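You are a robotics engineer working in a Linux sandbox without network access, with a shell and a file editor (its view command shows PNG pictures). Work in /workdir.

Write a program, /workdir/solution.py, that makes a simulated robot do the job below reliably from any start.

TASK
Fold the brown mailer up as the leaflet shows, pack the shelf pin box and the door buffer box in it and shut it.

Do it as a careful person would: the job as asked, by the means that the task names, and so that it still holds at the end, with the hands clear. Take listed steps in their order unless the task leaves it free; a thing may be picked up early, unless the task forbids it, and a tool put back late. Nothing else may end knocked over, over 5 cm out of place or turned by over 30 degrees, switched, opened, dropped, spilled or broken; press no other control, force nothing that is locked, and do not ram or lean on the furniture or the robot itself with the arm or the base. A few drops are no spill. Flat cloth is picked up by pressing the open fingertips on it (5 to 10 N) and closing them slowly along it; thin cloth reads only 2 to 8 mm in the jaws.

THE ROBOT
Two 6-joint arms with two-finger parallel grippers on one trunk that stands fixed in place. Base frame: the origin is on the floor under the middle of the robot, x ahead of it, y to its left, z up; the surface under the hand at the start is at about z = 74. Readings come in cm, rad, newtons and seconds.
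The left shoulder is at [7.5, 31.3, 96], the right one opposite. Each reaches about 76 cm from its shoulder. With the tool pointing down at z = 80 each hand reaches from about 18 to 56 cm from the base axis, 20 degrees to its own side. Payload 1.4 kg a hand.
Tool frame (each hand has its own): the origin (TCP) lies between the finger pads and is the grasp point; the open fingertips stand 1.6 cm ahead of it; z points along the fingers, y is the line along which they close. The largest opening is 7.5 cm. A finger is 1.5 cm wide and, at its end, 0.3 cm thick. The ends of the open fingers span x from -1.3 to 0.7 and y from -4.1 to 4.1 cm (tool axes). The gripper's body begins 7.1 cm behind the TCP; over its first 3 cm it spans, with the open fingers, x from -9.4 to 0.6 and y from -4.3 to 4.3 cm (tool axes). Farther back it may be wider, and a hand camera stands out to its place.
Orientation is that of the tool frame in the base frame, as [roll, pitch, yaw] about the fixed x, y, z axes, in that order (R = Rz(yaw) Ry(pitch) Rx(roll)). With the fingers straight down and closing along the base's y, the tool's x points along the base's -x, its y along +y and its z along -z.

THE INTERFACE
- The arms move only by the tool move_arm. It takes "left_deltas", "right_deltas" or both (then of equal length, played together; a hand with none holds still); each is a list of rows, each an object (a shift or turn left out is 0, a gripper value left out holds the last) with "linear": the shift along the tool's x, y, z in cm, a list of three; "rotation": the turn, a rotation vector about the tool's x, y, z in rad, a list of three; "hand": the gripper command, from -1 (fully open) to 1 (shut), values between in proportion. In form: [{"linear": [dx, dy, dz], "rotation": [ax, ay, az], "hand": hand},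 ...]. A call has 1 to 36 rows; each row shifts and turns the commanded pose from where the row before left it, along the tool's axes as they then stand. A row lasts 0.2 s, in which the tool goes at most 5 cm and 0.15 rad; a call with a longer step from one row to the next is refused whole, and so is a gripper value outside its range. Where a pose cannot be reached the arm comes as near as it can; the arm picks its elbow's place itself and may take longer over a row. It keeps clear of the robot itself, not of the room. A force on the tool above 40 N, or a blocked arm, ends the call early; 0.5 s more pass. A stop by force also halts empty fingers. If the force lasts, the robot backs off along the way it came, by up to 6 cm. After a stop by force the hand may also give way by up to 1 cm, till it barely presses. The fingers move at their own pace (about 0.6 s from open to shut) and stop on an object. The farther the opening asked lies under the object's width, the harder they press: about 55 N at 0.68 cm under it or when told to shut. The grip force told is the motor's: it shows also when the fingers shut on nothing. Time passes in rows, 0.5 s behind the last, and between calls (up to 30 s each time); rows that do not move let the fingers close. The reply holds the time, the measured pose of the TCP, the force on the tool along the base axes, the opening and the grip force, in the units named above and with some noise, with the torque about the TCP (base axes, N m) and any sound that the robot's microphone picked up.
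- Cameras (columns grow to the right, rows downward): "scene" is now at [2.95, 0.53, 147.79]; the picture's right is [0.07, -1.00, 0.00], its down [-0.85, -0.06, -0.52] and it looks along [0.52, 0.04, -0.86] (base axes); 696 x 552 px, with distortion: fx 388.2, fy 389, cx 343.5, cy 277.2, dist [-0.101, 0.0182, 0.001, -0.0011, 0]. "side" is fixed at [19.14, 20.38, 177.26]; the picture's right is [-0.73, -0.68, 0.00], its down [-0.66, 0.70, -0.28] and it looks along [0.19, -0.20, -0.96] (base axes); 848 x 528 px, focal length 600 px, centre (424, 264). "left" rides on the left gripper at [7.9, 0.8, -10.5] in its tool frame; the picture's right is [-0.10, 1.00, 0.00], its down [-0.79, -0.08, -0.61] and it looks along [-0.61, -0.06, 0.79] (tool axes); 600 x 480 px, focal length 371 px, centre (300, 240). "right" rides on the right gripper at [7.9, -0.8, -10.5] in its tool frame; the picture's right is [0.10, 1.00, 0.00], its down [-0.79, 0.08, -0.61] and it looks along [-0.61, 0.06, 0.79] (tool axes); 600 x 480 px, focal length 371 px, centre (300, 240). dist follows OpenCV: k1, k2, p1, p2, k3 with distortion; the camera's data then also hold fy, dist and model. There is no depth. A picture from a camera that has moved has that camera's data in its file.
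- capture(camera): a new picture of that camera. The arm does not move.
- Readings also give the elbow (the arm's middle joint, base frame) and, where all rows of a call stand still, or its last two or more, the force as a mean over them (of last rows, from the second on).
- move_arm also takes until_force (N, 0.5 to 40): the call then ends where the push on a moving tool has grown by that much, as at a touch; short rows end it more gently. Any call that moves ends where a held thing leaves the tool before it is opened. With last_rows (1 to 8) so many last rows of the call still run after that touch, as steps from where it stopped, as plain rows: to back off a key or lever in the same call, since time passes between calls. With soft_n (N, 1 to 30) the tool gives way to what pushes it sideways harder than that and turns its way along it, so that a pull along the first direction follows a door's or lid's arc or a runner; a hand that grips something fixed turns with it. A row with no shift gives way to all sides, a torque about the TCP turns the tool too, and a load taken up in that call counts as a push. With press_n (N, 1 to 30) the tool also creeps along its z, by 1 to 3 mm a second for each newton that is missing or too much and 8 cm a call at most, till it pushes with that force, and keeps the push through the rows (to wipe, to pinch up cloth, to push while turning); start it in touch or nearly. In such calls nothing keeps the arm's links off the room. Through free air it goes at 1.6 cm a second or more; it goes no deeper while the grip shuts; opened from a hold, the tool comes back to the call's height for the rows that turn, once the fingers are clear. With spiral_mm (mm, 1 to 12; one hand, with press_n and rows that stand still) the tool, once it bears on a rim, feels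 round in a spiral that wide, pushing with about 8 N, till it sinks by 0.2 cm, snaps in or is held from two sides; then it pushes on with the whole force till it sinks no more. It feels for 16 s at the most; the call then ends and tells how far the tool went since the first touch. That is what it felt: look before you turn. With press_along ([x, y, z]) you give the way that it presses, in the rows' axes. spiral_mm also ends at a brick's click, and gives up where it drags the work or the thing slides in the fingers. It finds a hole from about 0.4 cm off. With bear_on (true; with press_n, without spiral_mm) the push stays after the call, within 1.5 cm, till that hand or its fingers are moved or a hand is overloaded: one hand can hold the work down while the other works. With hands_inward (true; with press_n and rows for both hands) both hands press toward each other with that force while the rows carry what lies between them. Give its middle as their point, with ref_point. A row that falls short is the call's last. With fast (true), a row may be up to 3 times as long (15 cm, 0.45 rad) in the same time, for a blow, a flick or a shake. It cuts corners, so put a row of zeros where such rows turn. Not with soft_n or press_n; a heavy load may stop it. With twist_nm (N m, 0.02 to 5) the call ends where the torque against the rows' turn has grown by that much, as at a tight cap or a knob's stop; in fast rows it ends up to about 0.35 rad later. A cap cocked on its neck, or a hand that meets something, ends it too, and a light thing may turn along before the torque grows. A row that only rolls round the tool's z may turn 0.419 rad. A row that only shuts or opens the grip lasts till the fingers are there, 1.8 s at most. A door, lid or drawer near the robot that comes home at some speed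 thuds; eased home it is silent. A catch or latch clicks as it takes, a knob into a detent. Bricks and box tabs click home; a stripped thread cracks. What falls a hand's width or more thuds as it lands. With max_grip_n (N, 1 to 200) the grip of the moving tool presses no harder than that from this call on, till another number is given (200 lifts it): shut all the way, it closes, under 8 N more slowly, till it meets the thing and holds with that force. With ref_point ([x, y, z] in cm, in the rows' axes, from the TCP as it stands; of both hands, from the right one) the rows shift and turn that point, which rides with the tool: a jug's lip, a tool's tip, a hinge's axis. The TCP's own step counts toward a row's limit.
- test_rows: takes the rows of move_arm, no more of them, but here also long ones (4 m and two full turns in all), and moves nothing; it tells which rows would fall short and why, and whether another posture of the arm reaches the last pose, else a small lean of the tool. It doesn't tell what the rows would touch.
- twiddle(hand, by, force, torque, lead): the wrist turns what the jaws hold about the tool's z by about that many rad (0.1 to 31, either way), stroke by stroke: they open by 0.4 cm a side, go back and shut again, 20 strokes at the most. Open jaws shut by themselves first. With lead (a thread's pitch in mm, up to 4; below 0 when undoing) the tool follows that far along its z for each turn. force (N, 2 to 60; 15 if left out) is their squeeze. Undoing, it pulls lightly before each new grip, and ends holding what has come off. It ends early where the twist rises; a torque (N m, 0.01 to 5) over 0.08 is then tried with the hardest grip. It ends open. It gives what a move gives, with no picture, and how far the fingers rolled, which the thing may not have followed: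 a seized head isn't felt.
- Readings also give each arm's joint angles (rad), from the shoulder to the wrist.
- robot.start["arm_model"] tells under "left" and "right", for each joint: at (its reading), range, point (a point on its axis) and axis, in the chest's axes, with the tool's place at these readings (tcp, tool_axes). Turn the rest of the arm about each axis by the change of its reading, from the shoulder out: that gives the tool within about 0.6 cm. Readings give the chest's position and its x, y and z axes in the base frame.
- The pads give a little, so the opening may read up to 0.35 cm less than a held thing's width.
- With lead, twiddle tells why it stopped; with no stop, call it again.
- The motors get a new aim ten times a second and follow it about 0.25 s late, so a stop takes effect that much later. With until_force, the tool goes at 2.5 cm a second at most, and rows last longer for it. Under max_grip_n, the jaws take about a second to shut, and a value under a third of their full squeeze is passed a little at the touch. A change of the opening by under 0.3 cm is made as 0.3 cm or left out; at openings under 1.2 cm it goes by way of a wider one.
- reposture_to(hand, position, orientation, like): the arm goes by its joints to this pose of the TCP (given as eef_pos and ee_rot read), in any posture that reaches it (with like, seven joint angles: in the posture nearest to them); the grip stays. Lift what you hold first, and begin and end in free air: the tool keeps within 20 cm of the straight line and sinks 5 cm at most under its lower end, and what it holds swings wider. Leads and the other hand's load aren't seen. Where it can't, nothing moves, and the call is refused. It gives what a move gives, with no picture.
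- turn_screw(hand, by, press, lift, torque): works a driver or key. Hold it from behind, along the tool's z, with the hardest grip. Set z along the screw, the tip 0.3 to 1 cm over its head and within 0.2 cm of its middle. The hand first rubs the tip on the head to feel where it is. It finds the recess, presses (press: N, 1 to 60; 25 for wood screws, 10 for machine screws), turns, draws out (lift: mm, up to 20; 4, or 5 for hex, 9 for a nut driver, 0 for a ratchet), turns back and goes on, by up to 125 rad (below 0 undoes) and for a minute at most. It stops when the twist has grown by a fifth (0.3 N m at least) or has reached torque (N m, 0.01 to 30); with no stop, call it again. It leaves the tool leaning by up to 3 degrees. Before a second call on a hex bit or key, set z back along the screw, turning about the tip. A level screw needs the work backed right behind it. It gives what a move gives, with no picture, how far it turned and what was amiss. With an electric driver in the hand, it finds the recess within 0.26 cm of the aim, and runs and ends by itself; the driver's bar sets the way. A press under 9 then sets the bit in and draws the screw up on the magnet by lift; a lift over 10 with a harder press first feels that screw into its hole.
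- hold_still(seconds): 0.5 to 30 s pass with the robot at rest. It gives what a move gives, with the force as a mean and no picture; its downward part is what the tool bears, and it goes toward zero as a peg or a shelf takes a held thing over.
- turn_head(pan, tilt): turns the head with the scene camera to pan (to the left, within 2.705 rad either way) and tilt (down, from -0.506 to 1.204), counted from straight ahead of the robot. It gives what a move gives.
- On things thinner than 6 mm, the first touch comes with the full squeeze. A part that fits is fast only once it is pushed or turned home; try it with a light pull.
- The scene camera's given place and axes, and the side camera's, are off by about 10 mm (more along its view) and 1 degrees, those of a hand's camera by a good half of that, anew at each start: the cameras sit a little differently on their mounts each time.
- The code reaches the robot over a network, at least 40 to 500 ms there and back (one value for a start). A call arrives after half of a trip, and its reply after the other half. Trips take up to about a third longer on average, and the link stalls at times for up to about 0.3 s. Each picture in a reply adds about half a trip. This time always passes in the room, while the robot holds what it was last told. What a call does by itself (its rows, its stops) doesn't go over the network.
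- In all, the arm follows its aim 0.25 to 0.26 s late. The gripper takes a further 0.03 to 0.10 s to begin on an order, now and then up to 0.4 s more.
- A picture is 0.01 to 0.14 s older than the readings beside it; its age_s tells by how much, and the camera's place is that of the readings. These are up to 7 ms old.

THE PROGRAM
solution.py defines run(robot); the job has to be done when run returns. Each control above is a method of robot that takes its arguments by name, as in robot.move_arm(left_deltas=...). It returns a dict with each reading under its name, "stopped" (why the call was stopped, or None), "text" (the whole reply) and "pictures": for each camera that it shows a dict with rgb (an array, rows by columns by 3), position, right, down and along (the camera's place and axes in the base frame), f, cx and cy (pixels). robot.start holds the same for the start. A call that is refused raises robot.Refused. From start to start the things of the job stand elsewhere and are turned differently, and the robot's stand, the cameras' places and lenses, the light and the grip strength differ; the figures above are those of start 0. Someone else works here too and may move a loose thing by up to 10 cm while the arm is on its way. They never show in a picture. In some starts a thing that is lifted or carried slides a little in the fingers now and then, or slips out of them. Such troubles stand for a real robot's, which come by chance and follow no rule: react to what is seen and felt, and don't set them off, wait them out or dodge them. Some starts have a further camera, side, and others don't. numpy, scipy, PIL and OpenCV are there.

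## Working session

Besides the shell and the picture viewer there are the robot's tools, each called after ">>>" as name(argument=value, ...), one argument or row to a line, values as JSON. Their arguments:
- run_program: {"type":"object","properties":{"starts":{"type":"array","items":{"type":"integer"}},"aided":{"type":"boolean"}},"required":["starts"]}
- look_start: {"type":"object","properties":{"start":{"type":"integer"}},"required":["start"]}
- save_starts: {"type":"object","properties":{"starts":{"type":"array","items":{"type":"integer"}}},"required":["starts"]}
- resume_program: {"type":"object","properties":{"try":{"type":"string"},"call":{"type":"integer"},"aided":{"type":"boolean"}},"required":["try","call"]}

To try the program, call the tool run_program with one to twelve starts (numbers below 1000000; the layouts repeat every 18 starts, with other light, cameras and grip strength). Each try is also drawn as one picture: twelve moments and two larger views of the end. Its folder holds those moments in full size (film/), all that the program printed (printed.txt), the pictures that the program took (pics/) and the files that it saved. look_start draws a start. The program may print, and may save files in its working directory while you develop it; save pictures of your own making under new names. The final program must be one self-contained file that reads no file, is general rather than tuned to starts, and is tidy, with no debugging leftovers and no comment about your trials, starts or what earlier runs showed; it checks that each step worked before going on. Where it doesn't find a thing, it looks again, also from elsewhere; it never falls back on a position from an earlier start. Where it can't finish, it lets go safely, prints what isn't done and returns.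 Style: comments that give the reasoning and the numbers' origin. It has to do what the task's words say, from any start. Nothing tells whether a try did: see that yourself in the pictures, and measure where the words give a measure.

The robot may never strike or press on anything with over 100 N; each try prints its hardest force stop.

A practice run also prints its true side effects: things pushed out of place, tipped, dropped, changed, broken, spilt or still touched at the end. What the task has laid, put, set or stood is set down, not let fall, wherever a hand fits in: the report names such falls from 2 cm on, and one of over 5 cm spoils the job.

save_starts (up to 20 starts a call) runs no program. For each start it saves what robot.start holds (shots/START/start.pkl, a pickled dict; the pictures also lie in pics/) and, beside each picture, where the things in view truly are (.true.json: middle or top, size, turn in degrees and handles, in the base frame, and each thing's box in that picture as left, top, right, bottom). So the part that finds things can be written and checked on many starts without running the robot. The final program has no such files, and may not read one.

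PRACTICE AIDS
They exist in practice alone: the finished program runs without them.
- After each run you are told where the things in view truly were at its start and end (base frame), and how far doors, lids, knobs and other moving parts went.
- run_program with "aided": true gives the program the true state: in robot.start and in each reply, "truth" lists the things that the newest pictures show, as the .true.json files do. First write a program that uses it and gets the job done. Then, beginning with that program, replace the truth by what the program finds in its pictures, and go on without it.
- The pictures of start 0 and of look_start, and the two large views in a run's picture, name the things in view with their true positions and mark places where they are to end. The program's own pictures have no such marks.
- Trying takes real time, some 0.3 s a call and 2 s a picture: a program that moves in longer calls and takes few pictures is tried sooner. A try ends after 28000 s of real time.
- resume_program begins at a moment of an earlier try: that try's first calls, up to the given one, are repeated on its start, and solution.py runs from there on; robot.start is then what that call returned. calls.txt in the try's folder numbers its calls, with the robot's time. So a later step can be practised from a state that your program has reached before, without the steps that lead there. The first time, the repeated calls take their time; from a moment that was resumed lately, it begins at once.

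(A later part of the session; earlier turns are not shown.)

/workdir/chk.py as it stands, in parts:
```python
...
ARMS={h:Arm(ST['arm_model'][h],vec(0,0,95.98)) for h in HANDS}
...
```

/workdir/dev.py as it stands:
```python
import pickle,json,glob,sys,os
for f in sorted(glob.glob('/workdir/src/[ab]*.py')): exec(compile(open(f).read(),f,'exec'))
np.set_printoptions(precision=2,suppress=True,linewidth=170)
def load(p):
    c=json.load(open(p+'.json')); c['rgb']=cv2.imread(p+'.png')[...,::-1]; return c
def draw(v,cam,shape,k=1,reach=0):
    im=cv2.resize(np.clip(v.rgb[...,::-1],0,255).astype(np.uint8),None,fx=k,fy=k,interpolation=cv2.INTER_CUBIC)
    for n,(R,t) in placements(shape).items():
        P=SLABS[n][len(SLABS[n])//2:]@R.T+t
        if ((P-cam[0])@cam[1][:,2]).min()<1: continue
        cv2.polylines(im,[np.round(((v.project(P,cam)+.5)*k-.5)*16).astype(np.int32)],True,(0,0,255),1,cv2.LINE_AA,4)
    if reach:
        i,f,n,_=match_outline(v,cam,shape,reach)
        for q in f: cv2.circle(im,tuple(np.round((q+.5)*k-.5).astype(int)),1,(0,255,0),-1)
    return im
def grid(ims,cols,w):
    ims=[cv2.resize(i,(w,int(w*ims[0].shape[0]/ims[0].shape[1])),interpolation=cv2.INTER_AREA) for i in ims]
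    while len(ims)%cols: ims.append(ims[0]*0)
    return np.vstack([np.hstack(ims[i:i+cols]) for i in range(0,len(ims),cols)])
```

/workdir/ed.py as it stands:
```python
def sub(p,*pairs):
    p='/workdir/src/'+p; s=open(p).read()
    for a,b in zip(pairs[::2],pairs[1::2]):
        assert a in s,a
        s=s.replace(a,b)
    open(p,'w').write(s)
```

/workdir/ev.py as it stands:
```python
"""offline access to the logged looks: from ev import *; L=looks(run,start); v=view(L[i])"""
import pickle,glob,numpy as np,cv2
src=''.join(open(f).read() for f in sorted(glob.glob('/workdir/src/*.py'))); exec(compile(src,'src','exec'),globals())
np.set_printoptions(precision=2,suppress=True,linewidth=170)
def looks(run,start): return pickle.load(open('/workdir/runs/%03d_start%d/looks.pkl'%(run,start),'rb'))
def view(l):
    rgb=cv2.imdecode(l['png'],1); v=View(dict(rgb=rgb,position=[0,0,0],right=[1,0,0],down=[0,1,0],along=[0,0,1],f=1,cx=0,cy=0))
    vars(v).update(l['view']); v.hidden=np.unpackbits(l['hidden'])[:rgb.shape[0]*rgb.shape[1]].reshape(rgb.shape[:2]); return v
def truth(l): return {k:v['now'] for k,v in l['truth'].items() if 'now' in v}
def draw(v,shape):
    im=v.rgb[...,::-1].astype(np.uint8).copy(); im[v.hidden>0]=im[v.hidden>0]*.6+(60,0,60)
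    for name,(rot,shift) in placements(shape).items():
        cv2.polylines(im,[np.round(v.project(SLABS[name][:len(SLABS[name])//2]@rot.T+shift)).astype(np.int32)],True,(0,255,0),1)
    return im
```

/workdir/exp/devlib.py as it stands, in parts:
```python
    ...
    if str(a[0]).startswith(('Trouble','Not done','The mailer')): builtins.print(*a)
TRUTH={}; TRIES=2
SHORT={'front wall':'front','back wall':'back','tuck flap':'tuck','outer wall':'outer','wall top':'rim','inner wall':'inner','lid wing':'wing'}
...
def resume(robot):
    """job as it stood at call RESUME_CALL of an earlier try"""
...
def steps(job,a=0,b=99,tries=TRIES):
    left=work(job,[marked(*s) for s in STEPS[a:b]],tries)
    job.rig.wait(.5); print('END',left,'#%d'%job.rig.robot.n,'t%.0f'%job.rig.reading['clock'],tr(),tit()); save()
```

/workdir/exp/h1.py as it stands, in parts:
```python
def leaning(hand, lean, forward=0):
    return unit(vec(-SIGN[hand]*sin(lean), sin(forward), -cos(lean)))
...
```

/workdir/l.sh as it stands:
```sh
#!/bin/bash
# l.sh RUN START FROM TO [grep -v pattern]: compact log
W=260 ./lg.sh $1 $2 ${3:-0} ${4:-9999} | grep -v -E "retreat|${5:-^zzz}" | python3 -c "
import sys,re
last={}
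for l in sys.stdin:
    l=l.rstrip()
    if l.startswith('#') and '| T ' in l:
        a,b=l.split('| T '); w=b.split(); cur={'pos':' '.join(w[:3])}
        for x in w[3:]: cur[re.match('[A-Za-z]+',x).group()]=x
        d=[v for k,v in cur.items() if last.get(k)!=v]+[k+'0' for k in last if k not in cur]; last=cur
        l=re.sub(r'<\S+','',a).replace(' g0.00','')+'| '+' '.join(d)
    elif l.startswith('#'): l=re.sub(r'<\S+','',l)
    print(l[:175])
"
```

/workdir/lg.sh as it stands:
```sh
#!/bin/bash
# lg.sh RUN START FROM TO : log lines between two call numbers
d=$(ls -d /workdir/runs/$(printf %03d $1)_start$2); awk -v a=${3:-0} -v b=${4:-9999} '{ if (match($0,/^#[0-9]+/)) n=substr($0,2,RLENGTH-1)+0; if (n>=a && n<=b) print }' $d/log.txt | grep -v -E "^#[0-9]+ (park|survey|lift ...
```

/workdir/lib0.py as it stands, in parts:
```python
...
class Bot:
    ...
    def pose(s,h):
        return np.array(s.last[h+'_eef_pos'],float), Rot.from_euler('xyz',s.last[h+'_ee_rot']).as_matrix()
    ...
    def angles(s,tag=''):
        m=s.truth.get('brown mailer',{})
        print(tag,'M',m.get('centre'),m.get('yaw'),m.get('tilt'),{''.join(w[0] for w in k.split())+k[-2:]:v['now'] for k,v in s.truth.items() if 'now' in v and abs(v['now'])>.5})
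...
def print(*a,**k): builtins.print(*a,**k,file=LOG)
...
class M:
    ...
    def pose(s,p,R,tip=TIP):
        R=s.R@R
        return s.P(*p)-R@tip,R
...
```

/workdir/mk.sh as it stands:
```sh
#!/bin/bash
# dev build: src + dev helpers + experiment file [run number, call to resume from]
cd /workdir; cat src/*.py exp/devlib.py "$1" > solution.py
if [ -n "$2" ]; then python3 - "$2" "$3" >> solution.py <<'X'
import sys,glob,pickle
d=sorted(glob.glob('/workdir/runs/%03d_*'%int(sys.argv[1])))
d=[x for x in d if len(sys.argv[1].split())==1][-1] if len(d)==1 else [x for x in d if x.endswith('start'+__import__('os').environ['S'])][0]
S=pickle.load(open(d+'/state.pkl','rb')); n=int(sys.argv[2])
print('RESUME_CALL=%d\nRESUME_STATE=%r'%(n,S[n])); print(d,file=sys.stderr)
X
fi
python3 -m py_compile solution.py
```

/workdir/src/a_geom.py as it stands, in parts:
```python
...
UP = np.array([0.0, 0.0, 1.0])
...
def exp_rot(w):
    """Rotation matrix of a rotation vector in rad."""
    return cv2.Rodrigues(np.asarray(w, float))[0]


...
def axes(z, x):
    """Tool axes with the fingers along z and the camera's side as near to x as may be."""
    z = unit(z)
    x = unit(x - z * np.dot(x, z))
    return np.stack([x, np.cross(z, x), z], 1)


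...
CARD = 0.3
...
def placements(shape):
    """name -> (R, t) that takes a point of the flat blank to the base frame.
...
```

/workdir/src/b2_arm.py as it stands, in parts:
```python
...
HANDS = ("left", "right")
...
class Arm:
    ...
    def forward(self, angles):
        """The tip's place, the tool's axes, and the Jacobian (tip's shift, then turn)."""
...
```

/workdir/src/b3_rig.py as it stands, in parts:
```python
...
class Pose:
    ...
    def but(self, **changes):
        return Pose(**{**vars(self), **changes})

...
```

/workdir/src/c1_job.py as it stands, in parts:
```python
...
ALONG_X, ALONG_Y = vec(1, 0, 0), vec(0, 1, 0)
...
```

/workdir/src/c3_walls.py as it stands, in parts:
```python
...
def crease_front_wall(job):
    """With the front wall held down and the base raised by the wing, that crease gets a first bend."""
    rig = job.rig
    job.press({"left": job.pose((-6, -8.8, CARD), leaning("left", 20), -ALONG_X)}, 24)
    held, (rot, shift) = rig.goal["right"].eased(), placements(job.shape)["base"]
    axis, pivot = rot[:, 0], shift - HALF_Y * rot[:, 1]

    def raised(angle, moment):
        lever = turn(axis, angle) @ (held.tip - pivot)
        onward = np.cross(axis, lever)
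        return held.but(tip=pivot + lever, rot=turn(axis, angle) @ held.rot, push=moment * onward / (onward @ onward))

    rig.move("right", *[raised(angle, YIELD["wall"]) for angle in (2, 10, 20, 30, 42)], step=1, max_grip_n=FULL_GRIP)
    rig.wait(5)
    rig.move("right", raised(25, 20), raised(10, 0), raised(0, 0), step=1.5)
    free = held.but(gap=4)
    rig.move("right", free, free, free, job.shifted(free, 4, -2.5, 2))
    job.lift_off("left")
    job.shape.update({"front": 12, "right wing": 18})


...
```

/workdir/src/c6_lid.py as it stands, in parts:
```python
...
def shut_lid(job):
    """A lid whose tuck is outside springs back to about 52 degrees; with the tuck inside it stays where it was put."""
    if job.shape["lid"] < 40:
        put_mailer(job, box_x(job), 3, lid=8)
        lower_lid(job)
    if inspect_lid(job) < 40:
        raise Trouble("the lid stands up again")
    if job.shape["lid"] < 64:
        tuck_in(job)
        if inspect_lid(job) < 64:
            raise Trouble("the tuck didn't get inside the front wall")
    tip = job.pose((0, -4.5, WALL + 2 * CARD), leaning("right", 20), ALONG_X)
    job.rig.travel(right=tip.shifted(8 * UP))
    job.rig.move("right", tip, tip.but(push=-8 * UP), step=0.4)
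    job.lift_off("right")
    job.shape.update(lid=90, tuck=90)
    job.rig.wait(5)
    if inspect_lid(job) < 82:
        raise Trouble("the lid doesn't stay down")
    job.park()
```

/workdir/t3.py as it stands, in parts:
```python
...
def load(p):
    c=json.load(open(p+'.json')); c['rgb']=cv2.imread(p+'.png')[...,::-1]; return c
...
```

```bash
cd /workdir && ./l.sh 66 2 78 93 | cut -c1-170; sed -n '86,91p' runs/066_start2/calls.txt | cut -c1-200; echo; ./l.sh 66 2 336 345 | cut -c1-170; echo; ./l.sh 66 7 294 302 | cut -c1-170; cat runs/066_start2/printed.txt
```

```text
#78 fold_back_wall r 13.1,12.2,11.4 e0.5,-1.2,-0.5 F5,11,1 g0.27 | 30.4 -0.7 -96 b72 l-39 W0,30
#79 fold_back_wall r 13.4,2.8,10.7 e0.5,-1.2,-0.3 F5,6,10 g0.23 | b139 l-74 E0,-8,0,-8 W0,11
#80 wait 20 | 30.4 -0.7 -97 b140 l-75 E0,-12,0,-12 W0,10
#81 fold_back_wall r 12.9,9.7,12.6 e0.6,-1.1,-0.6 F1,-5,-2 g0.23 | b79 l-32 W0,34 E0
#82 fold_back_wall l -4.9,-2.6,0.5 e0.1,-0.4,0.2 F1,1,18 | 
#83 fold_back_wall r 11.9,21.4,12.7 e0.2,-0.4,-0.5 F-1,-5,-2 g0.23 l -4.8,9.5,0.4 e0.9,0.6,0.1 F1,0,12 | 42.2 -0.5 -96 b81 l-34
#85 press l -6.1,-8.9,9.2 e-0.1,-0.1,-0.1 F2,3,-1 | 42.3 -0.4 -97 W0,33
#86 press l -5.9,-8.9,1.7 e0.1,-0.1,0.2 F1,1,2 | 
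#87 press l -6.1,-9.0,0.3 e-0.1,-0.2,0.0 F-0,0,28 | 
   TEXT 88 the left forearm leant on something, up to 4 N
#88 crease_front_wall r 11.6,-3.2,20.5 e0.1,-0.2,-0.5 F-3,8,-2 g0.23 | 40.5 -0.6 -99 f38 b84 l-33 L2,-0,0 R2,-0,-0 W0,30 tilt38
#89 wait 5 | 
#90 crease_front_wall r 11.9,9.7,13.0 e0.4,-0.4,-0.2 F2,-7,-0 g0.23 | 42.3 -0.7 -98 f2 b78 l-35 W0,34 tilt2 L0 R0
#91 crease_front_wall r 15.5,7.3,14.8 e0.0,-0.3,-0.3 F0,7,-1 g3.94 | 42.2 -0.7 -98 f4 b76 W0,19 tilt4
  LOOK 40.9 -0.3 -97 f12 b72 l-40 E0,-10,0,-10 W0,18 | T 42.3 -0.7 -98 f11 b72 l-39 W0,19
86 220.6 s move_arm
87 223.3 s move_arm
88 228.3 s move_arm
89 234.1 s hold_still
90 237.4 s move_arm
91 239.6 s move_arm

#336 pinch r 8.1,4.9,27.1 e-0.0,-0.5,-0.0 F-1,1,2 g5.97 | 42.4 -0.7 -95 f90 b90 E90,90,90,90 L90,94,86 R90,90,89 W99,100
#337 pinch r 5.8,6.1,23.0 e-0.2,-0.5,0.2 F1,1,2 g5.97 | 
#338 shut r 5.8,5.7,22.9 e-0.2,-0.9,0.1 F4,-6,1 g0.23 | 42.5 -0.7 -95 t13
#340 crease_tuck r 6.1,1.7,21.0 e0.1,-0.1,0.2 F0,1,0 g0.23 | 42.4 -0.8 -96 l6 t59
   TEXT 341 the left forearm leant on something, up to 4 N
#341 let_go l -6.1,-6.9,4.0 e0.4,-0.2,-0.0 F-1,-2,0 g3.04 | 
#342 let_go l -11.1,-7.0,9.9 e0.3,-0.4,-0.4 F1,1,-4 g3.04 | 
#343 crease_tuck r 5.9,2.4,21.1 e-0.1,-0.2,0.1 F1,-2,1 g0.23 | 42.2 -0.4 -95 l2 t58
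#344 let_go r 5.8,2.3,21.0 e-0.2,-0.2,0.0 F0,1,-2 g3.55 | t55
#345 let_go r 7.8,-1.6,23.2 e-0.3,-0.3,-0.1 F-4,3,-0 g3.55 | b91

#294 shut r 6.5,-6.8,3.8 e-0.0,-0.1,-0.2 F0,2,0 g0.25 | 42.3 0.8 -91 f90 b90 l-42 E90,90,90,90 L90,94,85 R90,91,89 W0,19
#295 hold_by_front r 6.4,-6.5,3.9 e-0.1,0.1,-0.1 F3,-3,14 g0.25 | 
#296 pinch l -16.9,10.8,15.1 e0.6,-0.2,-0.2 F1,-4,0 g5.50 | 
#297 pinch l -12.9,11.9,12.8 e0.4,-0.2,-0.1 F-1,-2,2 g5.50 | 
#298 shut l -12.5,11.4,13.3 e0.8,-0.6,0.5 F1,-4,1 g0.23 | 42.4 0.8 -91 f91 l-43 W28,19
   TEXT 299 the right forearm leant on something, up to 5 N
#301 crease_wing l -11.6,3.1,13.9 e-0.2,-0.3,-0.9 F2,3,-3 g0.25 | l3 W63,19
#302 let_go l -11.3,3.3,14.3 e0.0,-0.2,-0.5 F2,2,-1 g3.54 | f90 l2 L90,94,86 W60,19
```

```bash
cd /workdir && cat > t_link.py <<'E'
from ev import *
import chk
def joints(arm,angles):
    rot, shift = np.eye(3), np.zeros(3); P=[]
    for i in range(6):
        p, s = rot @ arm.points[i] + shift, rot @ arm.axes[i]; P.append(p)
        step = exp_rot(s * (angles[i] - arm.rest[i])); rot, shift = step @ rot, step @ (shift - p) + p
    return np.array(P+[arm.forward(angles)[0]])
for run,s,n in ((66,2,88),(66,2,340),(66,7,298)):
    d=pickle.loads(pickle.load(open('runs/%03d_start%d/state.pkl'%(run,s),'rb'))[n]); sh=d['job']['shape']; R,t=placements(sh)['base']
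    print(run,s,n)
    for h in HANDS:
        J=joints(chk.ARMS[h],d['guess'][h]); print(' ',h,np.round((J[2:]-t)@R,1).tolist())
E
python3 t_link.py; for r in 59 60 66; do for d in runs/0${r}_*; do echo $d $(grep -c leant $d/log.txt) $(grep -A1 leant $d/log.txt | grep -o -E "up to [0-9]+|^#[0-9]+ [a-z_<]+"); done; done
```

```text
66 2 88
  left [[-19.5, -24.2, 44.2], [-8.9, -10.0, 26.2], [-5.7, -5.7, 19.8], [-6.8, -8.8, 15.6], [-6.0, -8.8, 0.3]]
  right [[32.2, -38.9, 47.4], [25.5, -17.1, 36.6], [23.0, -9.1, 36.2], [21.0, -9.3, 31.3], [11.5, -3.0, 21.0]]
66 2 340
  left [[-22.0, -25.4, 45.7], [-15.0, -8.6, 28.2], [-12.7, -3.1, 22.3], [-12.0, -6.6, 18.3], [-6.5, -6.6, 4.0]]
  right [[30.0, -30.7, 48.4], [14.9, -18.8, 32.0], [8.3, -13.7, 32.4], [8.1, -11.8, 27.5], [6.0, 1.9, 20.8]]
66 7 298
  left [[-28.5, -15.5, 40.3], [-27.8, 8.2, 31.5], [-27.6, 14.9, 26.6], [-24.7, 12.1, 23.1], [-13.3, 12.0, 12.8]]
  right [[24.4, -24.0, 46.2], [15.5, -9.0, 28.0], [12.3, -3.5, 22.6], [12.0, -6.7, 18.3], [6.5, -6.7, 4.0]]
runs/059_start0 0
runs/060_start1 0
runs/060_start13 0
runs/060_start4 0
runs/060_start6 0
runs/066_start2 2 up to 4 #88 crease_front_wall<fold_back_wall up to 4 #341 let_go<crease_tuck
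runs/066_start3 1 up to 5 #97 crease_front_wall<fold_back_wall
runs/066_start5 0
runs/066_start7 1 up to 5 #301 crease_wing<f
```

```bash
cd /workdir && python3 - <<'E'
from ed import sub
sub('c3_walls.py','''job.pose((-6, -8.8, CARD), leaning("left", 20), -ALONG_X)''','''job.pose((-6, -8.8, CARD), leaning("left", 20, 6), -ALONG_X)''')
sub('c6_lid.py','''tip.but(push=-8 * UP), step=0.4)''','''tip.but(push=-11 * UP), step=0.4)''')
E
sed -i 's/TRUTH={}; TRIES=2/TRUTH={}; TRIES=3/' exp/devlib.py; cat > exp/all.py <<'E'
def run(robot): steps(resume(robot))
E
./mk.sh exp/all.py; python3 dry.py 8 | grep -v "hands [4-9]"
```

```text
8 park:776<survey:53 marg 4.4 lj4
8 fold_back_wall:1187 card 0.5 lbody/lid
8 sweep:1240<sweep_front_wall:1250<fold_front_wall:1267 hands 3.6 
8 sweep:1240<sweep_front_wall:1253<fold_front_wall:1267 hands 3.7 
8 fold_front_wall:1269 hands 3.2 
8 lower_lid:1608<shut_lid:1655 card 0.1 rbody/tuck
8 lower_lid:1610<shut_lid:1655 card 0.2 rbody/tuck
8 tuck_in:1635<shut_lid:1659 card 0.7 lbody/lid
8 dry ok, about 796 s
```

>>> run_program(
  starts=[26,27,28,29,30,32],
  aided=true,
)

```text
start 26: the program ran to its end; ended at 762 s after 266 calls; force stops 1, the hardest at 51 N; side effects: none; picture: runs/068_start26/film.png
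truly, at the start (base frame, cm): brown mailer middle [41.6, 3.2, 74.1], turned -67.0 degrees; shelf pin box middle [49.6, 35.2, 74.9], turned 164.0 degrees; brown mailer inside top [41.9, 3.3, 74.3], turned -67.0 degrees; door buffer box middle [36.0, -30.4, 74.9], turned 176.0 degrees; brown mailer right front ear middle [37.9, -13.0, 74.1], turned to -0.0 degrees (shut 90.0, open 0.0); brown mailer front wall middle [32.6, -0.7, 74.1], turned to 0.0 degrees (shut 90.0, open 0.0); brown mailer right outer wall middle [47.0, -9.7, 74.1], turned to 0.0 degrees (shut 90.0, open 0.0); brown mailer right wall top middle [48.4, -13.0, 74.1], turned to 0.0 degrees (shut 90.0, open 0.0); brown mailer right inner wall middle [49.7, -16.1, 74.1], turned to 0.0 degrees (shut 90.0, open 0.0); brown mailer left front ear middle [27.4, 11.8, 74.1], turned to -0.0 degrees (shut 90.0, open 0.0); brown mailer right back ear middle [55.7, -5.5, 74.1], turned to 0.0 degrees (shut 90.0, open 0.0); brown mailer back wall middle [50.6, 7.0, 74.1], turned to -0.0 degrees (shut 90.0, open 0.0); brown mailer left outer wall middle [36.1, 16.0, 74.1], turned to 0.0 degrees (shut 90.0, open 0.0); brown mailer left wall top middle [34.8, 19.3, 74.1], turned to 0.0 degrees (shut 90.0, open 0.0); brown mailer left inner wall middle [33.4, 22.4, 74.1], turned to 0.0 degrees (shut 90.0, open 0.0); brown mailer left back ear middle [45.2, 19.3, 74.1], turned to 0.0 degrees (shut 90.0, open 0.0)
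truly, at the end (base frame, cm): brown mailer middle [36.9, -14.1, 78.0], turned -85.0 degrees; shelf pin box middle [34.9, 41.4, 74.9], turned 165.0 degrees; brown mailer inside top [37.3, -14.1, 77.9], turned -85.0 degrees; door buffer box middle [37.7, -39.8, 74.9], turned 173.0 degrees; brown mailer right front ear middle [36.5, -25.2, 83.0], turned to 79.4 degrees (shut 90.0, open 0.0); brown mailer right wall top middle [40.9, -29.6, 81.6], turned to 27.1 degrees (shut 90.0, open 0.0); brown mailer right inner wall middle [42.4, -27.8, 83.9], turned to 56.0 degrees (shut 90.0, open 0.0); brown mailer right outer wall middle [39.3, -27.2, 79.6], turned to 40.7 degrees (shut 90.0, open 0.0); brown mailer front wall middle [33.0, -14.5, 84.6], turned to 83.8 degrees (shut 90.0, open 0.0); brown mailer right back ear middle [44.3, -24.3, 78.2], turned to 82.7 degrees (shut 90.0, open 0.0)
truly, parts that move: brown mailer right front ear turns from 90 (shut) to 0 (open) degrees: -0 at the start, -19.2 to 150.1 on the way, 79.4 at the end; brown mailer front wall turns from 90 (shut) to 0 (open) degrees: 0 at the start, 0 to 143.2 on the way, 83.8 at the end; brown mailer right outer wall turns from 90 (shut) to 0 (open) degrees: 0 at the start, 0 to 90.5 on the way, 40.7 at the end; brown mailer right wall top turns from 90 (shut) to 0 (open) degrees: 0 at the start, -0.1 to 61.7 on the way, 27.1 at the end; brown mailer right inner wall turns from 90 (shut) to 0 (open) degrees: 0 at the start, 0 to 122.5 on the way, 56 at the end; brown mailer left front ear turns from 90 (shut) to 0 (open) degrees: -0 at the start, -19.2 to 152.3 on the way, 87.2 at the end; brown mailer right back ear turns from 90 (shut) to 0 (open) degrees: 0 at the start, -12.1 to 139.9 on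 the way, 82.7 at the end; brown mailer back wall turns from 90 (shut) to 0 (open) degrees: -0 at the start, -0 to 140.7 on the way, 83.7 at the end
Trouble while trying to fold the right side over and click it home: the right hand fell short
Trouble while trying to fold the right side over and click it home: the right side's tabs didn't click home
Trouble while trying to fold the right side over and click it home: the mailer's outline is not as expected

start 27: the program ran to its end; ended at 1049 s after 374 calls; force stops 0; side effects: none; picture: runs/068_start27/film.png
truly, at the start (base frame, cm): brown mailer middle [26.9, 11.8, 74.1], turned -107.0 degrees; shelf pin box middle [42.6, 38.3, 74.9], turned 132.0 degrees; brown mailer inside top [27.3, 11.7, 74.3], turned -107.0 degrees; door buffer box middle [53.5, -11.9, 74.9], turned -132.0 degrees; brown mailer left wall top middle [32.0, 28.6, 74.1], turned to 0.0 degrees (shut 90.0, open 0.0); brown mailer left front ear middle [21.5, 27.5, 74.1], turned to -0.0 degrees (shut 90.0, open 0.0); brown mailer left outer wall middle [31.0, 25.2, 74.1], turned to 0.0 degrees (shut 90.0, open 0.0); brown mailer left inner wall middle [32.9, 31.8, 74.1], turned to 0.0 degrees (shut 90.0, open 0.0); brown mailer left back ear middle [40.1, 21.9, 74.1], turned to 0.0 degrees (shut 90.0, open 0.0); brown mailer front wall middle [17.6, 14.6, 74.1], turned to 0.0 degrees (shut 90.0, open 0.0); brown mailer back wall middle [36.3, 9.0, 74.1], turned to -0.0 degrees (shut 90.0, open 0.0); brown mailer left lid wing middle [49.2, 17.7, 74.1], turned to 0.0 degrees (shut 90.0, open 0.0); brown mailer lid middle [45.5, 6.2, 74.1], turned to -0.0 degrees (shut 90.0, open 0.0); brown mailer right outer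 wall middle [22.9, -1.6, 74.1], turned to 0.0 degrees (shut 90.0, open 0.0); brown mailer right inner wall middle [20.9, -8.2, 74.1], turned to 0.0 degrees (shut 90.0, open 0.0); brown mailer right back ear middle [32.3, -3.9, 74.1], turned to 0.0 degrees (shut 90.0, open 0.0)
truly, at the end (base frame, cm): brown mailer middle [42.5, 0.2, 74.1], turned -84.0 degrees; shelf pin box middle [42.0, 4.5, 75.2], turned 95.0 degrees; brown mailer inside top [42.9, 0.3, 74.3], turned -84.0 degrees; door buffer box middle [43.1, -3.9, 75.2], turned -85.0 degrees
truly, parts that move: brown mailer left wall top turns from 90 (shut) to 0 (open) degrees: 0 at the start, -0.1 to 99 on the way, 90.6 at the end; brown mailer left front ear turns from 90 (shut) to 0 (open) degrees: -0 at the start, -27.9 to 153.8 on the way, 89.6 at the end; brown mailer left outer wall turns from 90 (shut) to 0 (open) degrees: 0 at the start, 0 to 90.4 on the way, 89.6 at the end; brown mailer left inner wall turns from 90 (shut) to 0 (open) degrees: 0 at the start, 0 to 103.2 on the way, 88.8 at the end; brown mailer left back ear turns from 90 (shut) to 0 (open) degrees: 0 at the start, -21.2 to 146.9 on the way, 89.6 at the end; brown mailer front wall turns from 90 (shut) to 0 (open) degrees: 0 at the start, 0 to 146.8 on the way, 89.3 at the end; brown mailer back wall turns from 90 (shut) to 0 (open) degrees: -0 at the start, -0 to 144 on the way, 91 at the end; brown mailer left lid wing turns from 90 (shut) to 0 (open) degrees: 0 at the start, 0 to 172 on the way, 99.7 at the end

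start 28: the program ran to its end; ended at 910 s after 334 calls; force stops 0; side effects: none; picture: runs/068_start28/film.png
truly, at the start (base frame, cm): brown mailer middle [42.7, 14.4, 74.1], turned -114.0 degrees; shelf pin box middle [60.9, 42.1, 74.9], turned 161.0 degrees; brown mailer inside top [43.1, 14.3, 74.3], turned -114.0 degrees; door buffer box middle [36.4, -20.1, 74.9], turned 111.0 degrees; brown mailer right front ear middle [28.4, 6.1, 74.1], turned to -0.0 degrees (shut 90.0, open 0.0); brown mailer right inner wall middle [34.2, -4.7, 74.1], turned to 0.0 degrees (shut 90.0, open 0.0); brown mailer right wall top middle [35.6, -1.5, 74.1], turned to 0.0 degrees (shut 90.0, open 0.0); brown mailer right outer wall middle [37.0, 1.6, 74.1], turned to 0.0 degrees (shut 90.0, open 0.0); brown mailer right back ear middle [46.1, -1.8, 74.1], turned to 0.0 degrees (shut 90.0, open 0.0); brown mailer front wall middle [33.8, 18.4, 74.1], turned to 0.0 degrees (shut 90.0, open 0.0); brown mailer back wall middle [51.7, 10.4, 74.1], turned to -0.0 degrees (shut 90.0, open 0.0); brown mailer right lid wing middle [55.7, -4.6, 74.1], turned to 0.0 degrees (shut 90.0, open 0.0); brown mailer left front ear middle [39.4, 30.7, 74.1], turned to -0.0 degrees (shut 90.0, open 0.0); brown mailer lid middle [60.5, 6.5, 74.1], turned to -0.0 degrees (shut 90.0, open 0.0); brown mailer left inner wall middle [51.2, 33.5, 74.1], turned to 0.0 degrees (shut 90.0, open 0.0); brown mailer left outer wall middle [48.4, 27.2, 74.1], turned to 0.0 degrees (shut 90.0, open 0.0)
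truly, at the end (base frame, cm): brown mailer middle [40.9, 0.7, 74.1], turned -94.0 degrees; shelf pin box middle [36.9, 40.5, 74.9], turned 162.0 degrees; brown mailer inside top [41.3, 0.6, 74.3], turned -94.0 degrees; door buffer box middle [37.8, -40.7, 74.9], turned 105.0 degrees; brown mailer left inner wall middle [42.4, 21.5, 74.2], turned to 0.0 degrees (shut 90.0, open 0.0); brown mailer right wall top middle [39.8, -14.0, 79.5], turned to 34.6 degrees (shut 90.0, open 0.0); brown mailer left wall top middle [42.1, 18.1, 74.2], turned to -0.1 degrees (shut 90.0, open 0.0); brown mailer right inner wall middle [40.0, -11.1, 80.8], turned to 73.8 degrees (shut 90.0, open 0.0); brown mailer left front ear middle [37.8, 11.4, 77.3], turned to 89.1 degrees (shut 90.0, open 0.0)
truly, parts that move: brown mailer right front ear turns from 90 (shut) to 0 (open) degrees: -0 at the start, -24.5 to 145.1 on the way, 86.3 at the end; brown mailer right inner wall turns from 90 (shut) to 0 (open) degrees: 0 at the start, 0 to 123.4 on the way, 73.8 at the end; brown mailer right wall top turns from 90 (shut) to 0 (open) degrees: 0 at the start, 0 to 60.9 on the way, 34.6 at the end; brown mailer right outer wall turns from 90 (shut) to 0 (open) degrees: 0 at the start, 0 to 90.5 on the way, 51.9 at the end; brown mailer right back ear turns from 90 (shut) to 0 (open) degrees: 0 at the start, -14.6 to 141.1 on the way, 83.8 at the end; brown mailer front wall turns from 90 (shut) to 0 (open) degrees: 0 at the start, 0 to 145.2 on the way, 86.9 at the end; brown mailer back wall turns from 90 (shut) to 0 (open) degrees: -0 at the start, -0 to 141.9 on the way, 75.7 at the end; brown mailer right lid wing turns from 90 (shut) to 0 (open) degrees: 0 at the start, 0 to 35.1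 on the way, 18.5 at the end
Trouble while trying to fold the right side over and click it home: the right side's tabs didn't click home
Trouble while trying to fold the right side over and click it home: the right side's tabs didn't click home
Trouble while trying to fold the right side over and click it home: the right side's tabs didn't click home

start 29: the program ran to its end; ended at 1040 s after 376 calls; force stops 0; side effects: none; picture: runs/068_start29/film.png
truly, at the start (base frame, cm): brown mailer middle [33.2, -1.2, 74.1], turned -87.0 degrees; shelf pin box middle [29.4, 31.3, 74.9], turned 13.0 degrees; brown mailer inside top [33.6, -1.2, 74.3], turned -87.0 degrees; door buffer box middle [28.2, -37.7, 74.9], turned 40.0 degrees; brown mailer right outer wall middle [34.1, -15.2, 74.1], turned to 0.0 degrees (shut 90.0, open 0.0); brown mailer right wall top middle [34.3, -18.7, 74.1], turned to 0.0 degrees (shut 90.0, open 0.0); brown mailer right front ear middle [24.4, -15.3, 74.1], turned to -0.0 degrees (shut 90.0, open 0.0); brown mailer right inner wall middle [34.5, -22.1, 74.1], turned to 0.0 degrees (shut 90.0, open 0.0); brown mailer right back ear middle [43.7, -14.1, 74.1], turned to 0.0 degrees (shut 90.0, open 0.0); brown mailer front wall middle [23.5, -1.8, 74.1], turned to 0.0 degrees (shut 90.0, open 0.0); brown mailer left outer wall middle [32.4, 12.7, 74.1], turned to 0.0 degrees (shut 90.0, open 0.0); brown mailer left wall top middle [32.2, 16.2, 74.1], turned to 0.0 degrees (shut 90.0, open 0.0); brown mailer left inner wall middle [32.0, 19.6, 74.1], turned to 0.0 degrees (shut 90.0, open 0.0); brown mailer left front ear middle [22.7, 11.6, 74.1], turned to -0.0 degrees (shut 90.0, open 0.0); brown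 mailer back wall middle [43.0, -0.7, 74.1], turned to -0.0 degrees (shut 90.0, open 0.0); brown mailer left back ear middle [42.1, 12.8, 74.1], turned to 0.0 degrees (shut 90.0, open 0.0)
truly, at the end (base frame, cm): brown mailer middle [43.5, 1.0, 74.1], turned -86.0 degrees; shelf pin box middle [43.2, 5.4, 75.2], turned -87.0 degrees; brown mailer inside top [43.9, 1.0, 74.3], turned -86.0 degrees; door buffer box middle [43.9, -3.6, 75.2], turned 94.0 degrees
truly, parts that move: brown mailer right outer wall turns from 90 (shut) to 0 (open) degrees: 0 at the start, 0 to 90.4 on the way, 89.6 at the end; brown mailer right wall top turns from 90 (shut) to 0 (open) degrees: 0 at the start, -0.1 to 98.6 on the way, 89.6 at the end; brown mailer right front ear turns from 90 (shut) to 0 (open) degrees: -0 at the start, -24 to 143.5 on the way, 89.6 at the end; brown mailer right inner wall turns from 90 (shut) to 0 (open) degrees: 0 at the start, 0 to 104.6 on the way, 89.8 at the end; brown mailer right back ear turns from 90 (shut) to 0 (open) degrees: 0 at the start, -10.8 to 140.3 on the way, 89.6 at the end; brown mailer front wall turns from 90 (shut) to 0 (open) degrees: 0 at the start, 0 to 145 on the way, 89.3 at the end; brown mailer left outer wall turns from 90 (shut) to 0 (open) degrees: 0 at the start, 0 to 90.4 on the way, 89.6 at the end; brown mailer left wall top turns from 90 (shut) to 0 (open) degrees: 0 at the start, -0.1 to 98.7 on the way, 89.5 at the end

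start 30: the program ran to its end; ended at 1036 s after 374 calls; force stops 0; side effects: none; picture: runs/068_start30/film.png
truly, at the start (base frame, cm): brown mailer middle [35.7, -10.3, 74.1], turned -105.0 degrees; shelf pin box middle [51.7, 14.7, 74.9], turned 178.0 degrees; brown mailer inside top [36.1, -10.4, 74.3], turned -105.0 degrees; door buffer box middle [43.6, -47.1, 74.9], turned 145.0 degrees; brown mailer right inner wall middle [30.3, -30.5, 74.1], turned to 0.0 degrees (shut 90.0, open 0.0); brown mailer right wall top middle [31.2, -27.2, 74.1], turned to 0.0 degrees (shut 90.0, open 0.0); brown mailer right outer wall middle [32.1, -23.8, 74.1], turned to 0.0 degrees (shut 90.0, open 0.0); brown mailer right front ear middle [22.9, -20.8, 74.1], turned to -0.0 degrees (shut 90.0, open 0.0); brown mailer left inner wall middle [41.1, 9.9, 74.1], turned to 0.0 degrees (shut 90.0, open 0.0); brown mailer right back ear middle [41.6, -25.8, 74.1], turned to 0.0 degrees (shut 90.0, open 0.0); brown mailer left wall top middle [40.2, 6.6, 74.1], turned to 0.0 degrees (shut 90.0, open 0.0); brown mailer left front ear middle [29.8, 5.2, 74.1], turned to -0.0 degrees (shut 90.0, open 0.0)
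truly, at the end (base frame, cm): brown mailer middle [42.8, 0.1, 74.1], turned -84.0 degrees; shelf pin box middle [42.5, 3.8, 75.2], turned 95.0 degrees; brown mailer inside top [43.2, 0.2, 74.3], turned -84.0 degrees; door buffer box middle [43.0, -4.6, 75.2], turned -84.0 degrees
truly, parts that move: brown mailer right inner wall turns from 90 (shut) to 0 (open) degrees: 0 at the start, 0 to 104.7 on the way, 89.2 at the end; brown mailer right wall top turns from 90 (shut) to 0 (open) degrees: 0 at the start, -0.1 to 96.7 on the way, 90.2 at the end; brown mailer right outer wall turns from 90 (shut) to 0 (open) degrees: 0 at the start, 0 to 90.4 on the way, 89.6 at the end; brown mailer right front ear turns from 90 (shut) to 0 (open) degrees: -0 at the start, -24.3 to 144.5 on the way, 89.6 at the end; brown mailer left inner wall turns from 90 (shut) to 0 (open) degrees: 0 at the start, 0 to 105.8 on the way, 88.7 at the end; brown mailer right back ear turns from 90 (shut) to 0 (open) degrees: 0 at the start, -3.1 to 139.7 on the way, 89.6 at the end; brown mailer left wall top turns from 90 (shut) to 0 (open) degrees: 0 at the start, -0.1 to 99.4 on the way, 90.6 at the end; brown mailer left front ear turns from 90 (shut) to 0 (open) degrees: -0 at the start, -24.3 to 153.9 on the way, 89.6 at the end

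start 32: the program ran to its end; ended at 929 s after 340 calls; force stops 0; side effects: none; picture: runs/068_start32/film.png
truly, at the start (base frame, cm): brown mailer middle [44.7, -1.2, 74.1], turned -120.0 degrees; shelf pin box middle [39.1, 25.2, 74.9], turned -150.0 degrees; brown mailer inside top [45.0, -1.4, 74.3], turned -120.0 degrees; door buffer box middle [52.2, -43.8, 74.9], turned -13.0 degrees; brown mailer front wall middle [36.2, 3.8, 74.1], turned to 0.0 degrees (shut 90.0, open 0.0); brown mailer left front ear middle [43.2, 15.4, 74.1], turned to -0.0 degrees (shut 90.0, open 0.0); brown mailer right inner wall middle [34.1, -19.2, 74.1], turned to 0.0 degrees (shut 90.0, open 0.0); brown mailer right wall top middle [35.8, -16.2, 74.1], turned to 0.0 degrees (shut 90.0, open 0.0); brown mailer right front ear middle [29.5, -7.9, 74.1], turned to -0.0 degrees (shut 90.0, open 0.0); brown mailer right outer wall middle [37.6, -13.2, 74.1], turned to 0.0 degrees (shut 90.0, open 0.0); brown mailer left outer wall middle [51.8, 10.9, 74.1], turned to 0.0 degrees (shut 90.0, open 0.0); brown mailer left wall top middle [53.5, 13.9, 74.1], turned to 0.0 degrees (shut 90.0, open 0.0); brown mailer right back ear middle [46.2, -17.7, 74.1], turned to 0.0 degrees (shut 90.0, open 0.0); brown mailer left inner wall middle [55.3, 16.9, 74.1], turned to 0.0 degrees (shut 90.0, open 0.0); brown mailer back wall middle [53.1, -6.2, 74.1], turned to -0.0 degrees (shut 90.0, open 0.0); brown mailer left back ear middle [59.8, 5.5, 74.1], turned to 0.0 degrees (shut 90.0, open 0.0)
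truly, at the end (base frame, cm): brown mailer middle [42.6, 1.6, 74.1], turned -95.0 degrees; shelf pin box middle [38.0, 40.2, 74.9], turned -144.0 degrees; brown mailer inside top [43.0, 1.5, 74.3], turned -95.0 degrees; door buffer box middle [37.5, -40.6, 74.9], turned -11.0 degrees; brown mailer left inner wall middle [44.4, 22.4, 74.3], turned to 0.1 degrees (shut 90.0, open 0.0); brown mailer right wall top middle [41.3, -13.1, 79.5], turned to 34.7 degrees (shut 90.0, open 0.0); brown mailer left wall top middle [44.1, 19.0, 74.2], turned to -0.0 degrees (shut 90.0, open 0.0); brown mailer left front ear middle [39.7, 12.4, 77.4], turned to 89.6 degrees (shut 90.0, open 0.0); brown mailer right inner wall middle [41.6, -10.2, 80.8], turned to 73.5 degrees (shut 90.0, open 0.0)
truly, parts that move: brown mailer front wall turns from 90 (shut) to 0 (open) degrees: 0 at the start, 0 to 144.3 on the way, 86.5 at the end; brown mailer left front ear turns from 90 (shut) to 0 (open) degrees: -0 at the start, -22.3 to 155.8 on the way, 89.6 at the end; brown mailer right inner wall turns from 90 (shut) to 0 (open) degrees: 0 at the start, 0 to 122.6 on the way, 73.5 at the end; brown mailer right wall top turns from 90 (shut) to 0 (open) degrees: 0 at the start, -0.1 to 60.9 on the way, 34.7 at the end; brown mailer right front ear turns from 90 (shut) to 0 (open) degrees: -0 at the start, -22.3 to 147.5 on the way, 87.8 at the end; brown mailer right outer wall turns from 90 (shut) to 0 (open) degrees: 0 at the start, 0 to 90.4 on the way, 51.9 at the end; brown mailer left outer wall turns from 90 (shut) to 0 (open) degrees: 0 at the start, 0 to 6.7 on the way, 0.7 at the end; brown mailer left wall top turns from 90 (shut) to 0 (open) degrees: 0 at the start, -0.1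 to 0.2 on the way, -0 at the end
Trouble while trying to fold the right side over and click it home: the right side's tabs didn't click home
Trouble while trying to fold the right side over and click it home: the right side's tabs didn't click home
Trouble while trying to fold the right side over and click it home: the right side's tabs didn't click home
```

```bash
cd /workdir; cat > side.sh <<'E'
#!/bin/bash
# side.sh RUN START STEPTEXT [n-th occurrence] : log of one step
a=$(./lg.sh $1 $2 | grep -E "^(STEP|END)" | grep -A1 "$3" | grep -o "#[0-9]*" | tr -d '#' | sed -n "${4:-1},$(( ${4:-1}+1 ))p"); ./l.sh $1 $2 $a
E
chmod +x side.sh; for s in 28 32 29; do echo == $s; ./side.sh 68 $s "right side" | grep -v -E "pinch|wait|STEP" | cut -c1-150 | head -24; done
```

```text
== 28
  LOOK 41.1 0.5 -91 f73 b59 l-41 E86,85,86,85 W0,18 | T 41.4 0.6 -91 f75 b59 l-41 E94,86,86,84 W0,19
#177 shut l -10.4,5.2,5.1 e0.4,0.2,0.2 F-0,-2,1 g0.21 | 41.2 0.8 -94 b60 E94,89,86,84
#178 hold_by_ear l -10.1,3.2,3.6 e0.7,0.3,0.2 F1,-1,18 g0.21 | 41.0 0.7 -94 b88
#179 right_front_wall r 4.5,-11.2,10.9 e0.5,-0.3,-0.3 F1,-1,1 | 
#180 right_front_wall r 4.2,-11.1,4.1 e0.2,-0.1,-0.1 F0,-0,2 | 
#181 right_front_wall r 4.2,-10.1,4.2 e0.2,-0.2,0.0 F1,0,-1 | 42.0 0.8 -90 f76 E91,87,86,84
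#183 raise_side l -10.9,3.2,3.6 e0.3,0.3,0.2 F-0,-0,1 g0.21 | 41.5 0.7 -91 L6,-0,0 tilt6
#184 raise_side r 26.5,0.6,7.7 e0.3,0.1,-0.1 F-1,-4,0 | 
#185 raise_side r 22.6,0.2,0.8 e-0.1,-0.3,0.1 F1,4,-2 | 
#186 raise_side l -10.3,3.1,3.6 e0.4,0.2,0.2 F-4,-2,15 g0.22 r 21.7,0.2,2.3 e-0.2,-0.3,0.2 F2,1,-2 | 41.4 0.8 -91 E92,88,86,84 R14,8,7 L0 tilt0
#187 raise_side r 13.9,0.4,10.7 e-0.4,-0.1,0.1 F3,-4,0 g5.53 | E92,88,88,89 R84,8,7
#188 curl_side r 9.1,0.3,4.6 e-0.4,-0.2,1.5 F2,-3,28 g3.21 | E92,88,91,90 R90,26,105
#189 snap_tabs r 9.6,0.4,4.6 e-0.4,-0.1,1.0 F3,-6,19 g2.34 | E92,88,90,90 R90,29,112
#190 snap_tabs r 10.1,0.3,4.6 e-0.3,-0.2,1.0 F1,-3,18 g1.33 | R90,47,117
#191 snap_tabs r 9.9,0.4,3.9 e-0.5,-0.1,0.3 F1,-2,2 g2.61 | 41.5 0.8 -91 E92,88,89,90 R89,44,109
#192 snap_tabs r 9.8,0.5,3.2 e-0.6,-0.0,0.2 F-3,4,1 g2.61 | E92,88,90,90 R89,45,111
#193 snap_tabs r 10.3,0.3,3.0 e-0.1,-0.2,-0.0 F-1,-3,-0 g1.10 | 41.4 0.7 -91 R90,52,123
#194 snap_tabs r 10.3,0.1,3.0 e-0.1,-0.4,0.0 F-2,4,0 g0.87 | 41.4 0.8 -92 E92,89,90,90 R90,59,120
#195 snap_tabs r 10.2,0.1,3.0 e-0.2,-0.4,-0.0 F1,1,1 g0.87 | 
#196 snap_tabs r 10.5,-0.2,2.4 e0.1,-0.7,0.2 F2,-2,29 g0.87 | R90,60,119
#197 snap_tabs r 9.9,0.3,3.6 e-0.5,-0.2,-0.0 F-4,3,-0 g2.57 | E92,89,89,90 R89,48,108
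#198 snap_tabs r 9.9,0.3,3.3 e-0.5,-0.2,0.3 F-3,3,-1 g2.57 | 
#199 snap_tabs r 10.2,0.3,3.3 e-0.2,-0.2,0.3 F-4,5,1 g1.27 | 41.4 0.7 -92 E92,89,90,90 R90,52,121
#200 snap_tabs r 10.4,0.3,3.2 e0.0,-0.2,0.2 F-1,2,0 g0.88 | 41.4 0.6 -92 E92,88,90,90 R90,60,120
== 32
  LOOK 42.0 -0.0 -92 f75 b61 l-38 E86,85,85,85 W0,18 | T 43.2 -0.2 -91 f74 b60 l-40 E93,86,88,82 W0,19
#183 shut l -10.5,4.7,4.7 e0.3,-0.2,-0.1 F0,2,2 g0.20 | 42.9 0.0 -94 b61 E93,88,88,82
#184 hold_by_ear l -10.1,2.8,3.2 e0.6,-0.1,-0.1 F-1,2,12 g0.20 | 42.9 -0.1 -94 b89 E93,89,88,82
#185 right_front_wall r 4.4,-11.6,11.2 e0.4,-0.6,0.0 F-1,1,1 | 
#186 right_front_wall r 4.3,-11.3,4.4 e0.3,-0.4,0.2 F-0,-0,2 | 
#187 right_front_wall r 4.3,-10.2,4.2 e0.3,-0.3,-0.0 F0,1,0 | 43.7 0.2 -90 E91,88,88,82
#189 raise_side l -10.9,2.7,3.2 e0.3,-0.1,-0.2 F1,3,2 g0.20 | 43.1 0.0 -93 L7,-0,0 tilt7
#190 raise_side r 26.6,0.1,7.7 e0.4,-0.4,-0.0 F-1,-2,2 | 
#191 raise_side r 23.1,0.2,0.6 e0.4,-0.3,-0.2 F0,3,-2 | 
#192 raise_side l -10.4,2.7,3.2 e0.4,-0.1,-0.2 F-2,-0,13 g0.20 r 22.1,0.2,2.4 e0.1,-0.3,0.3 F4,3,-3 | 43.1 -0.1 -92 R11,8,7 L0 tilt0
#193 raise_side r 14.2,0.3,10.8 e-0.1,-0.2,0.2 F3,-3,1 g5.44 | E92,88,88,89 R78,16,8
#194 curl_side r 9.1,0.2,5.1 e-0.4,-0.3,1.9 F2,-3,29 g3.56 | E92,88,90,90 R90,15,106
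#195 snap_tabs r 9.4,0.3,5.3 e-0.6,-0.2,1.7 F1,-4,26 g2.80 | R90,15,111
#196 snap_tabs r 9.7,0.2,5.3 e-0.7,-0.3,1.7 F3,-3,26 g1.88 | R90,30,113
#197 snap_tabs r 9.5,0.5,4.6 e-0.9,0.0,1.0 F-1,-1,7 g2.68 | E92,88,89,90 R89,32,110
#198 snap_tabs r 9.6,0.5,4.1 e-0.8,0.0,1.1 F-2,0,13 g2.64 | R89,35,111
#199 snap_tabs r 9.8,0.5,4.0 e-0.6,-0.0,1.0 F-1,-0,11 g2.16 | E92,88,90,90 R90,39,114
#200 snap_tabs r 10.4,0.5,3.7 e-0.0,0.0,0.7 F2,-4,8 g0.88 | R90,58,121
#201 snap_tabs r 10.4,0.5,3.7 e-0.0,0.0,0.7 F-1,-0,8 g0.88 | R90,59,120
#202 snap_tabs r 10.3,0.5,2.2 e-0.1,-0.0,0.0 F-0,-1,17 g0.88 | R90,61,119
#203 snap_tabs r 10.1,0.5,3.7 e-0.3,-0.0,0.1 F-2,0,-0 g2.64 | 43.2 -0.1 -92 E92,88,89,90 R89,49,109
#204 snap_tabs r 10.1,0.4,3.2 e-0.3,-0.1,0.2 F-4,4,-1 g2.64 | R89,49,111
#205 snap_tabs r 10.5,0.4,3.2 e0.1,-0.1,0.2 F-2,-4,-0 g1.28 | 43.1 -0.3 -92 E92,87,90,90 R90,53,122
#206 snap_tabs r 10.5,0.4,3.3 e0.1,-0.1,0.3 F-1,4,3 g0.88 | 43.2 -0.4 -92 R90,60,119
== 29
  LOOK 42.7 0.7 -94 f74 b61 l-45 E86,85,85,85 W0,18 | T 43.1 1.2 -93 f74 b58 l-42 E92,86,85,83 W0,19
#169 shut l -10.7,5.1,4.9 e0.1,0.1,0.1 F-0,-3,1 g0.21 | 43.0 1.4 -95 b59 E92,87,85,83
#170 hold_by_ear l -10.5,3.0,3.4 e0.2,0.1,0.0 F-0,-2,12 g0.21 | 42.9 1.3 -94 b88 E92,88,85,83
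#171 right_front_wall r 4.3,-10.8,11.6 e0.3,0.2,0.4 F2,-1,1 | 
#172 right_front_wall r 4.3,-10.8,4.5 e0.3,0.2,0.3 F-0,-1,2 | 
#173 right_front_wall r 4.2,-9.8,4.3 e0.2,0.2,0.1 F-0,1,-1 | 43.2 1.1 -93 f87 E92,87,85,83
#175 raise_side l -11.0,2.9,3.2 e0.2,0.0,-0.1 F2,2,1 g0.21 | 43.3 1.2 -93 b89 E92,86,85,83 L6,-0,0 tilt6
#176 raise_side r 26.7,0.8,7.9 e0.5,0.3,0.2 F-1,-2,0 | 
#177 raise_side r 23.0,0.7,0.8 e0.3,0.2,0.1 F1,2,-2 | 
#178 raise_side l -10.5,2.9,3.3 e0.2,0.0,-0.0 F-2,1,10 g0.21 r 21.9,0.7,2.5 e-0.0,0.2,0.3 F2,1,-2 | 43.3 1.3 -93 b88 E92,87,85,83 R13,8,7 L0 tilt0
#179 raise_side r 14.1,0.8,10.9 e-0.2,0.3,0.3 F5,-4,0 g5.46 | E92,87,89,89 R83,8,7
#180 curl_side r 9.4,0.7,3.8 e-0.1,0.2,0.6 F0,-0,4 g2.83 | 43.1 1.5 -94 f86 b89 E92,88,90,90 R90,99,46
#181 snap_tabs r 9.9,0.7,3.8 e-0.1,0.2,0.2 F-2,3,-0 g1.53 | R89,86,80
#182 snap_tabs r 10.3,0.7,3.8 e-0.1,0.2,0.2 F4,-2,1 g1.09 | 43.2 1.2 -93 E92,87,90,90 R90,70,105
#183 snap_tabs r 10.2,0.9,3.9 e-0.2,0.4,0.3 F-1,2,1 g2.65 | E92,87,89,90 R88,69,87
#184 snap_tabs r 10.3,0.9,3.2 e-0.1,0.4,0.2 F-4,5,-1 g2.65 | R88,72,86
#185 snap_tabs r 10.4,0.9,3.2 e-0.0,0.4,0.2 F-2,2,-0 g1.34 | E92,87,90,90 R89,74,98
#186 snap_tabs r 10.5,0.8,3.2 e0.1,0.3,0.2 F-1,1,0 g0.92 | R90,77,103
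#187 snap_tabs r 10.6,0.9,3.2 e0.2,0.4,0.2 F-3,3,1 g0.94 | 
   TEXT 188 heard: click, click
#188 snap_tabs r 10.5,0.9,2.1 e0.1,0.4,-0.1 F-1,-0,14 g0.94 | R90,80,101
#189 snap_tabs r 10.8,0.6,3.6 e0.4,0.1,-0.0 F0,1,-2 g2.58 | 43.2 1.1 -93 R90,79,100
#190 let_go r 10.7,0.7,3.7 e0.3,0.2,0.1 F1,-2,0 g2.98 | 
#191 let_go r 10.7,-1.4,11.2 e0.3,0.2,-0.1 F0,1,-2 g2.98 | 
```

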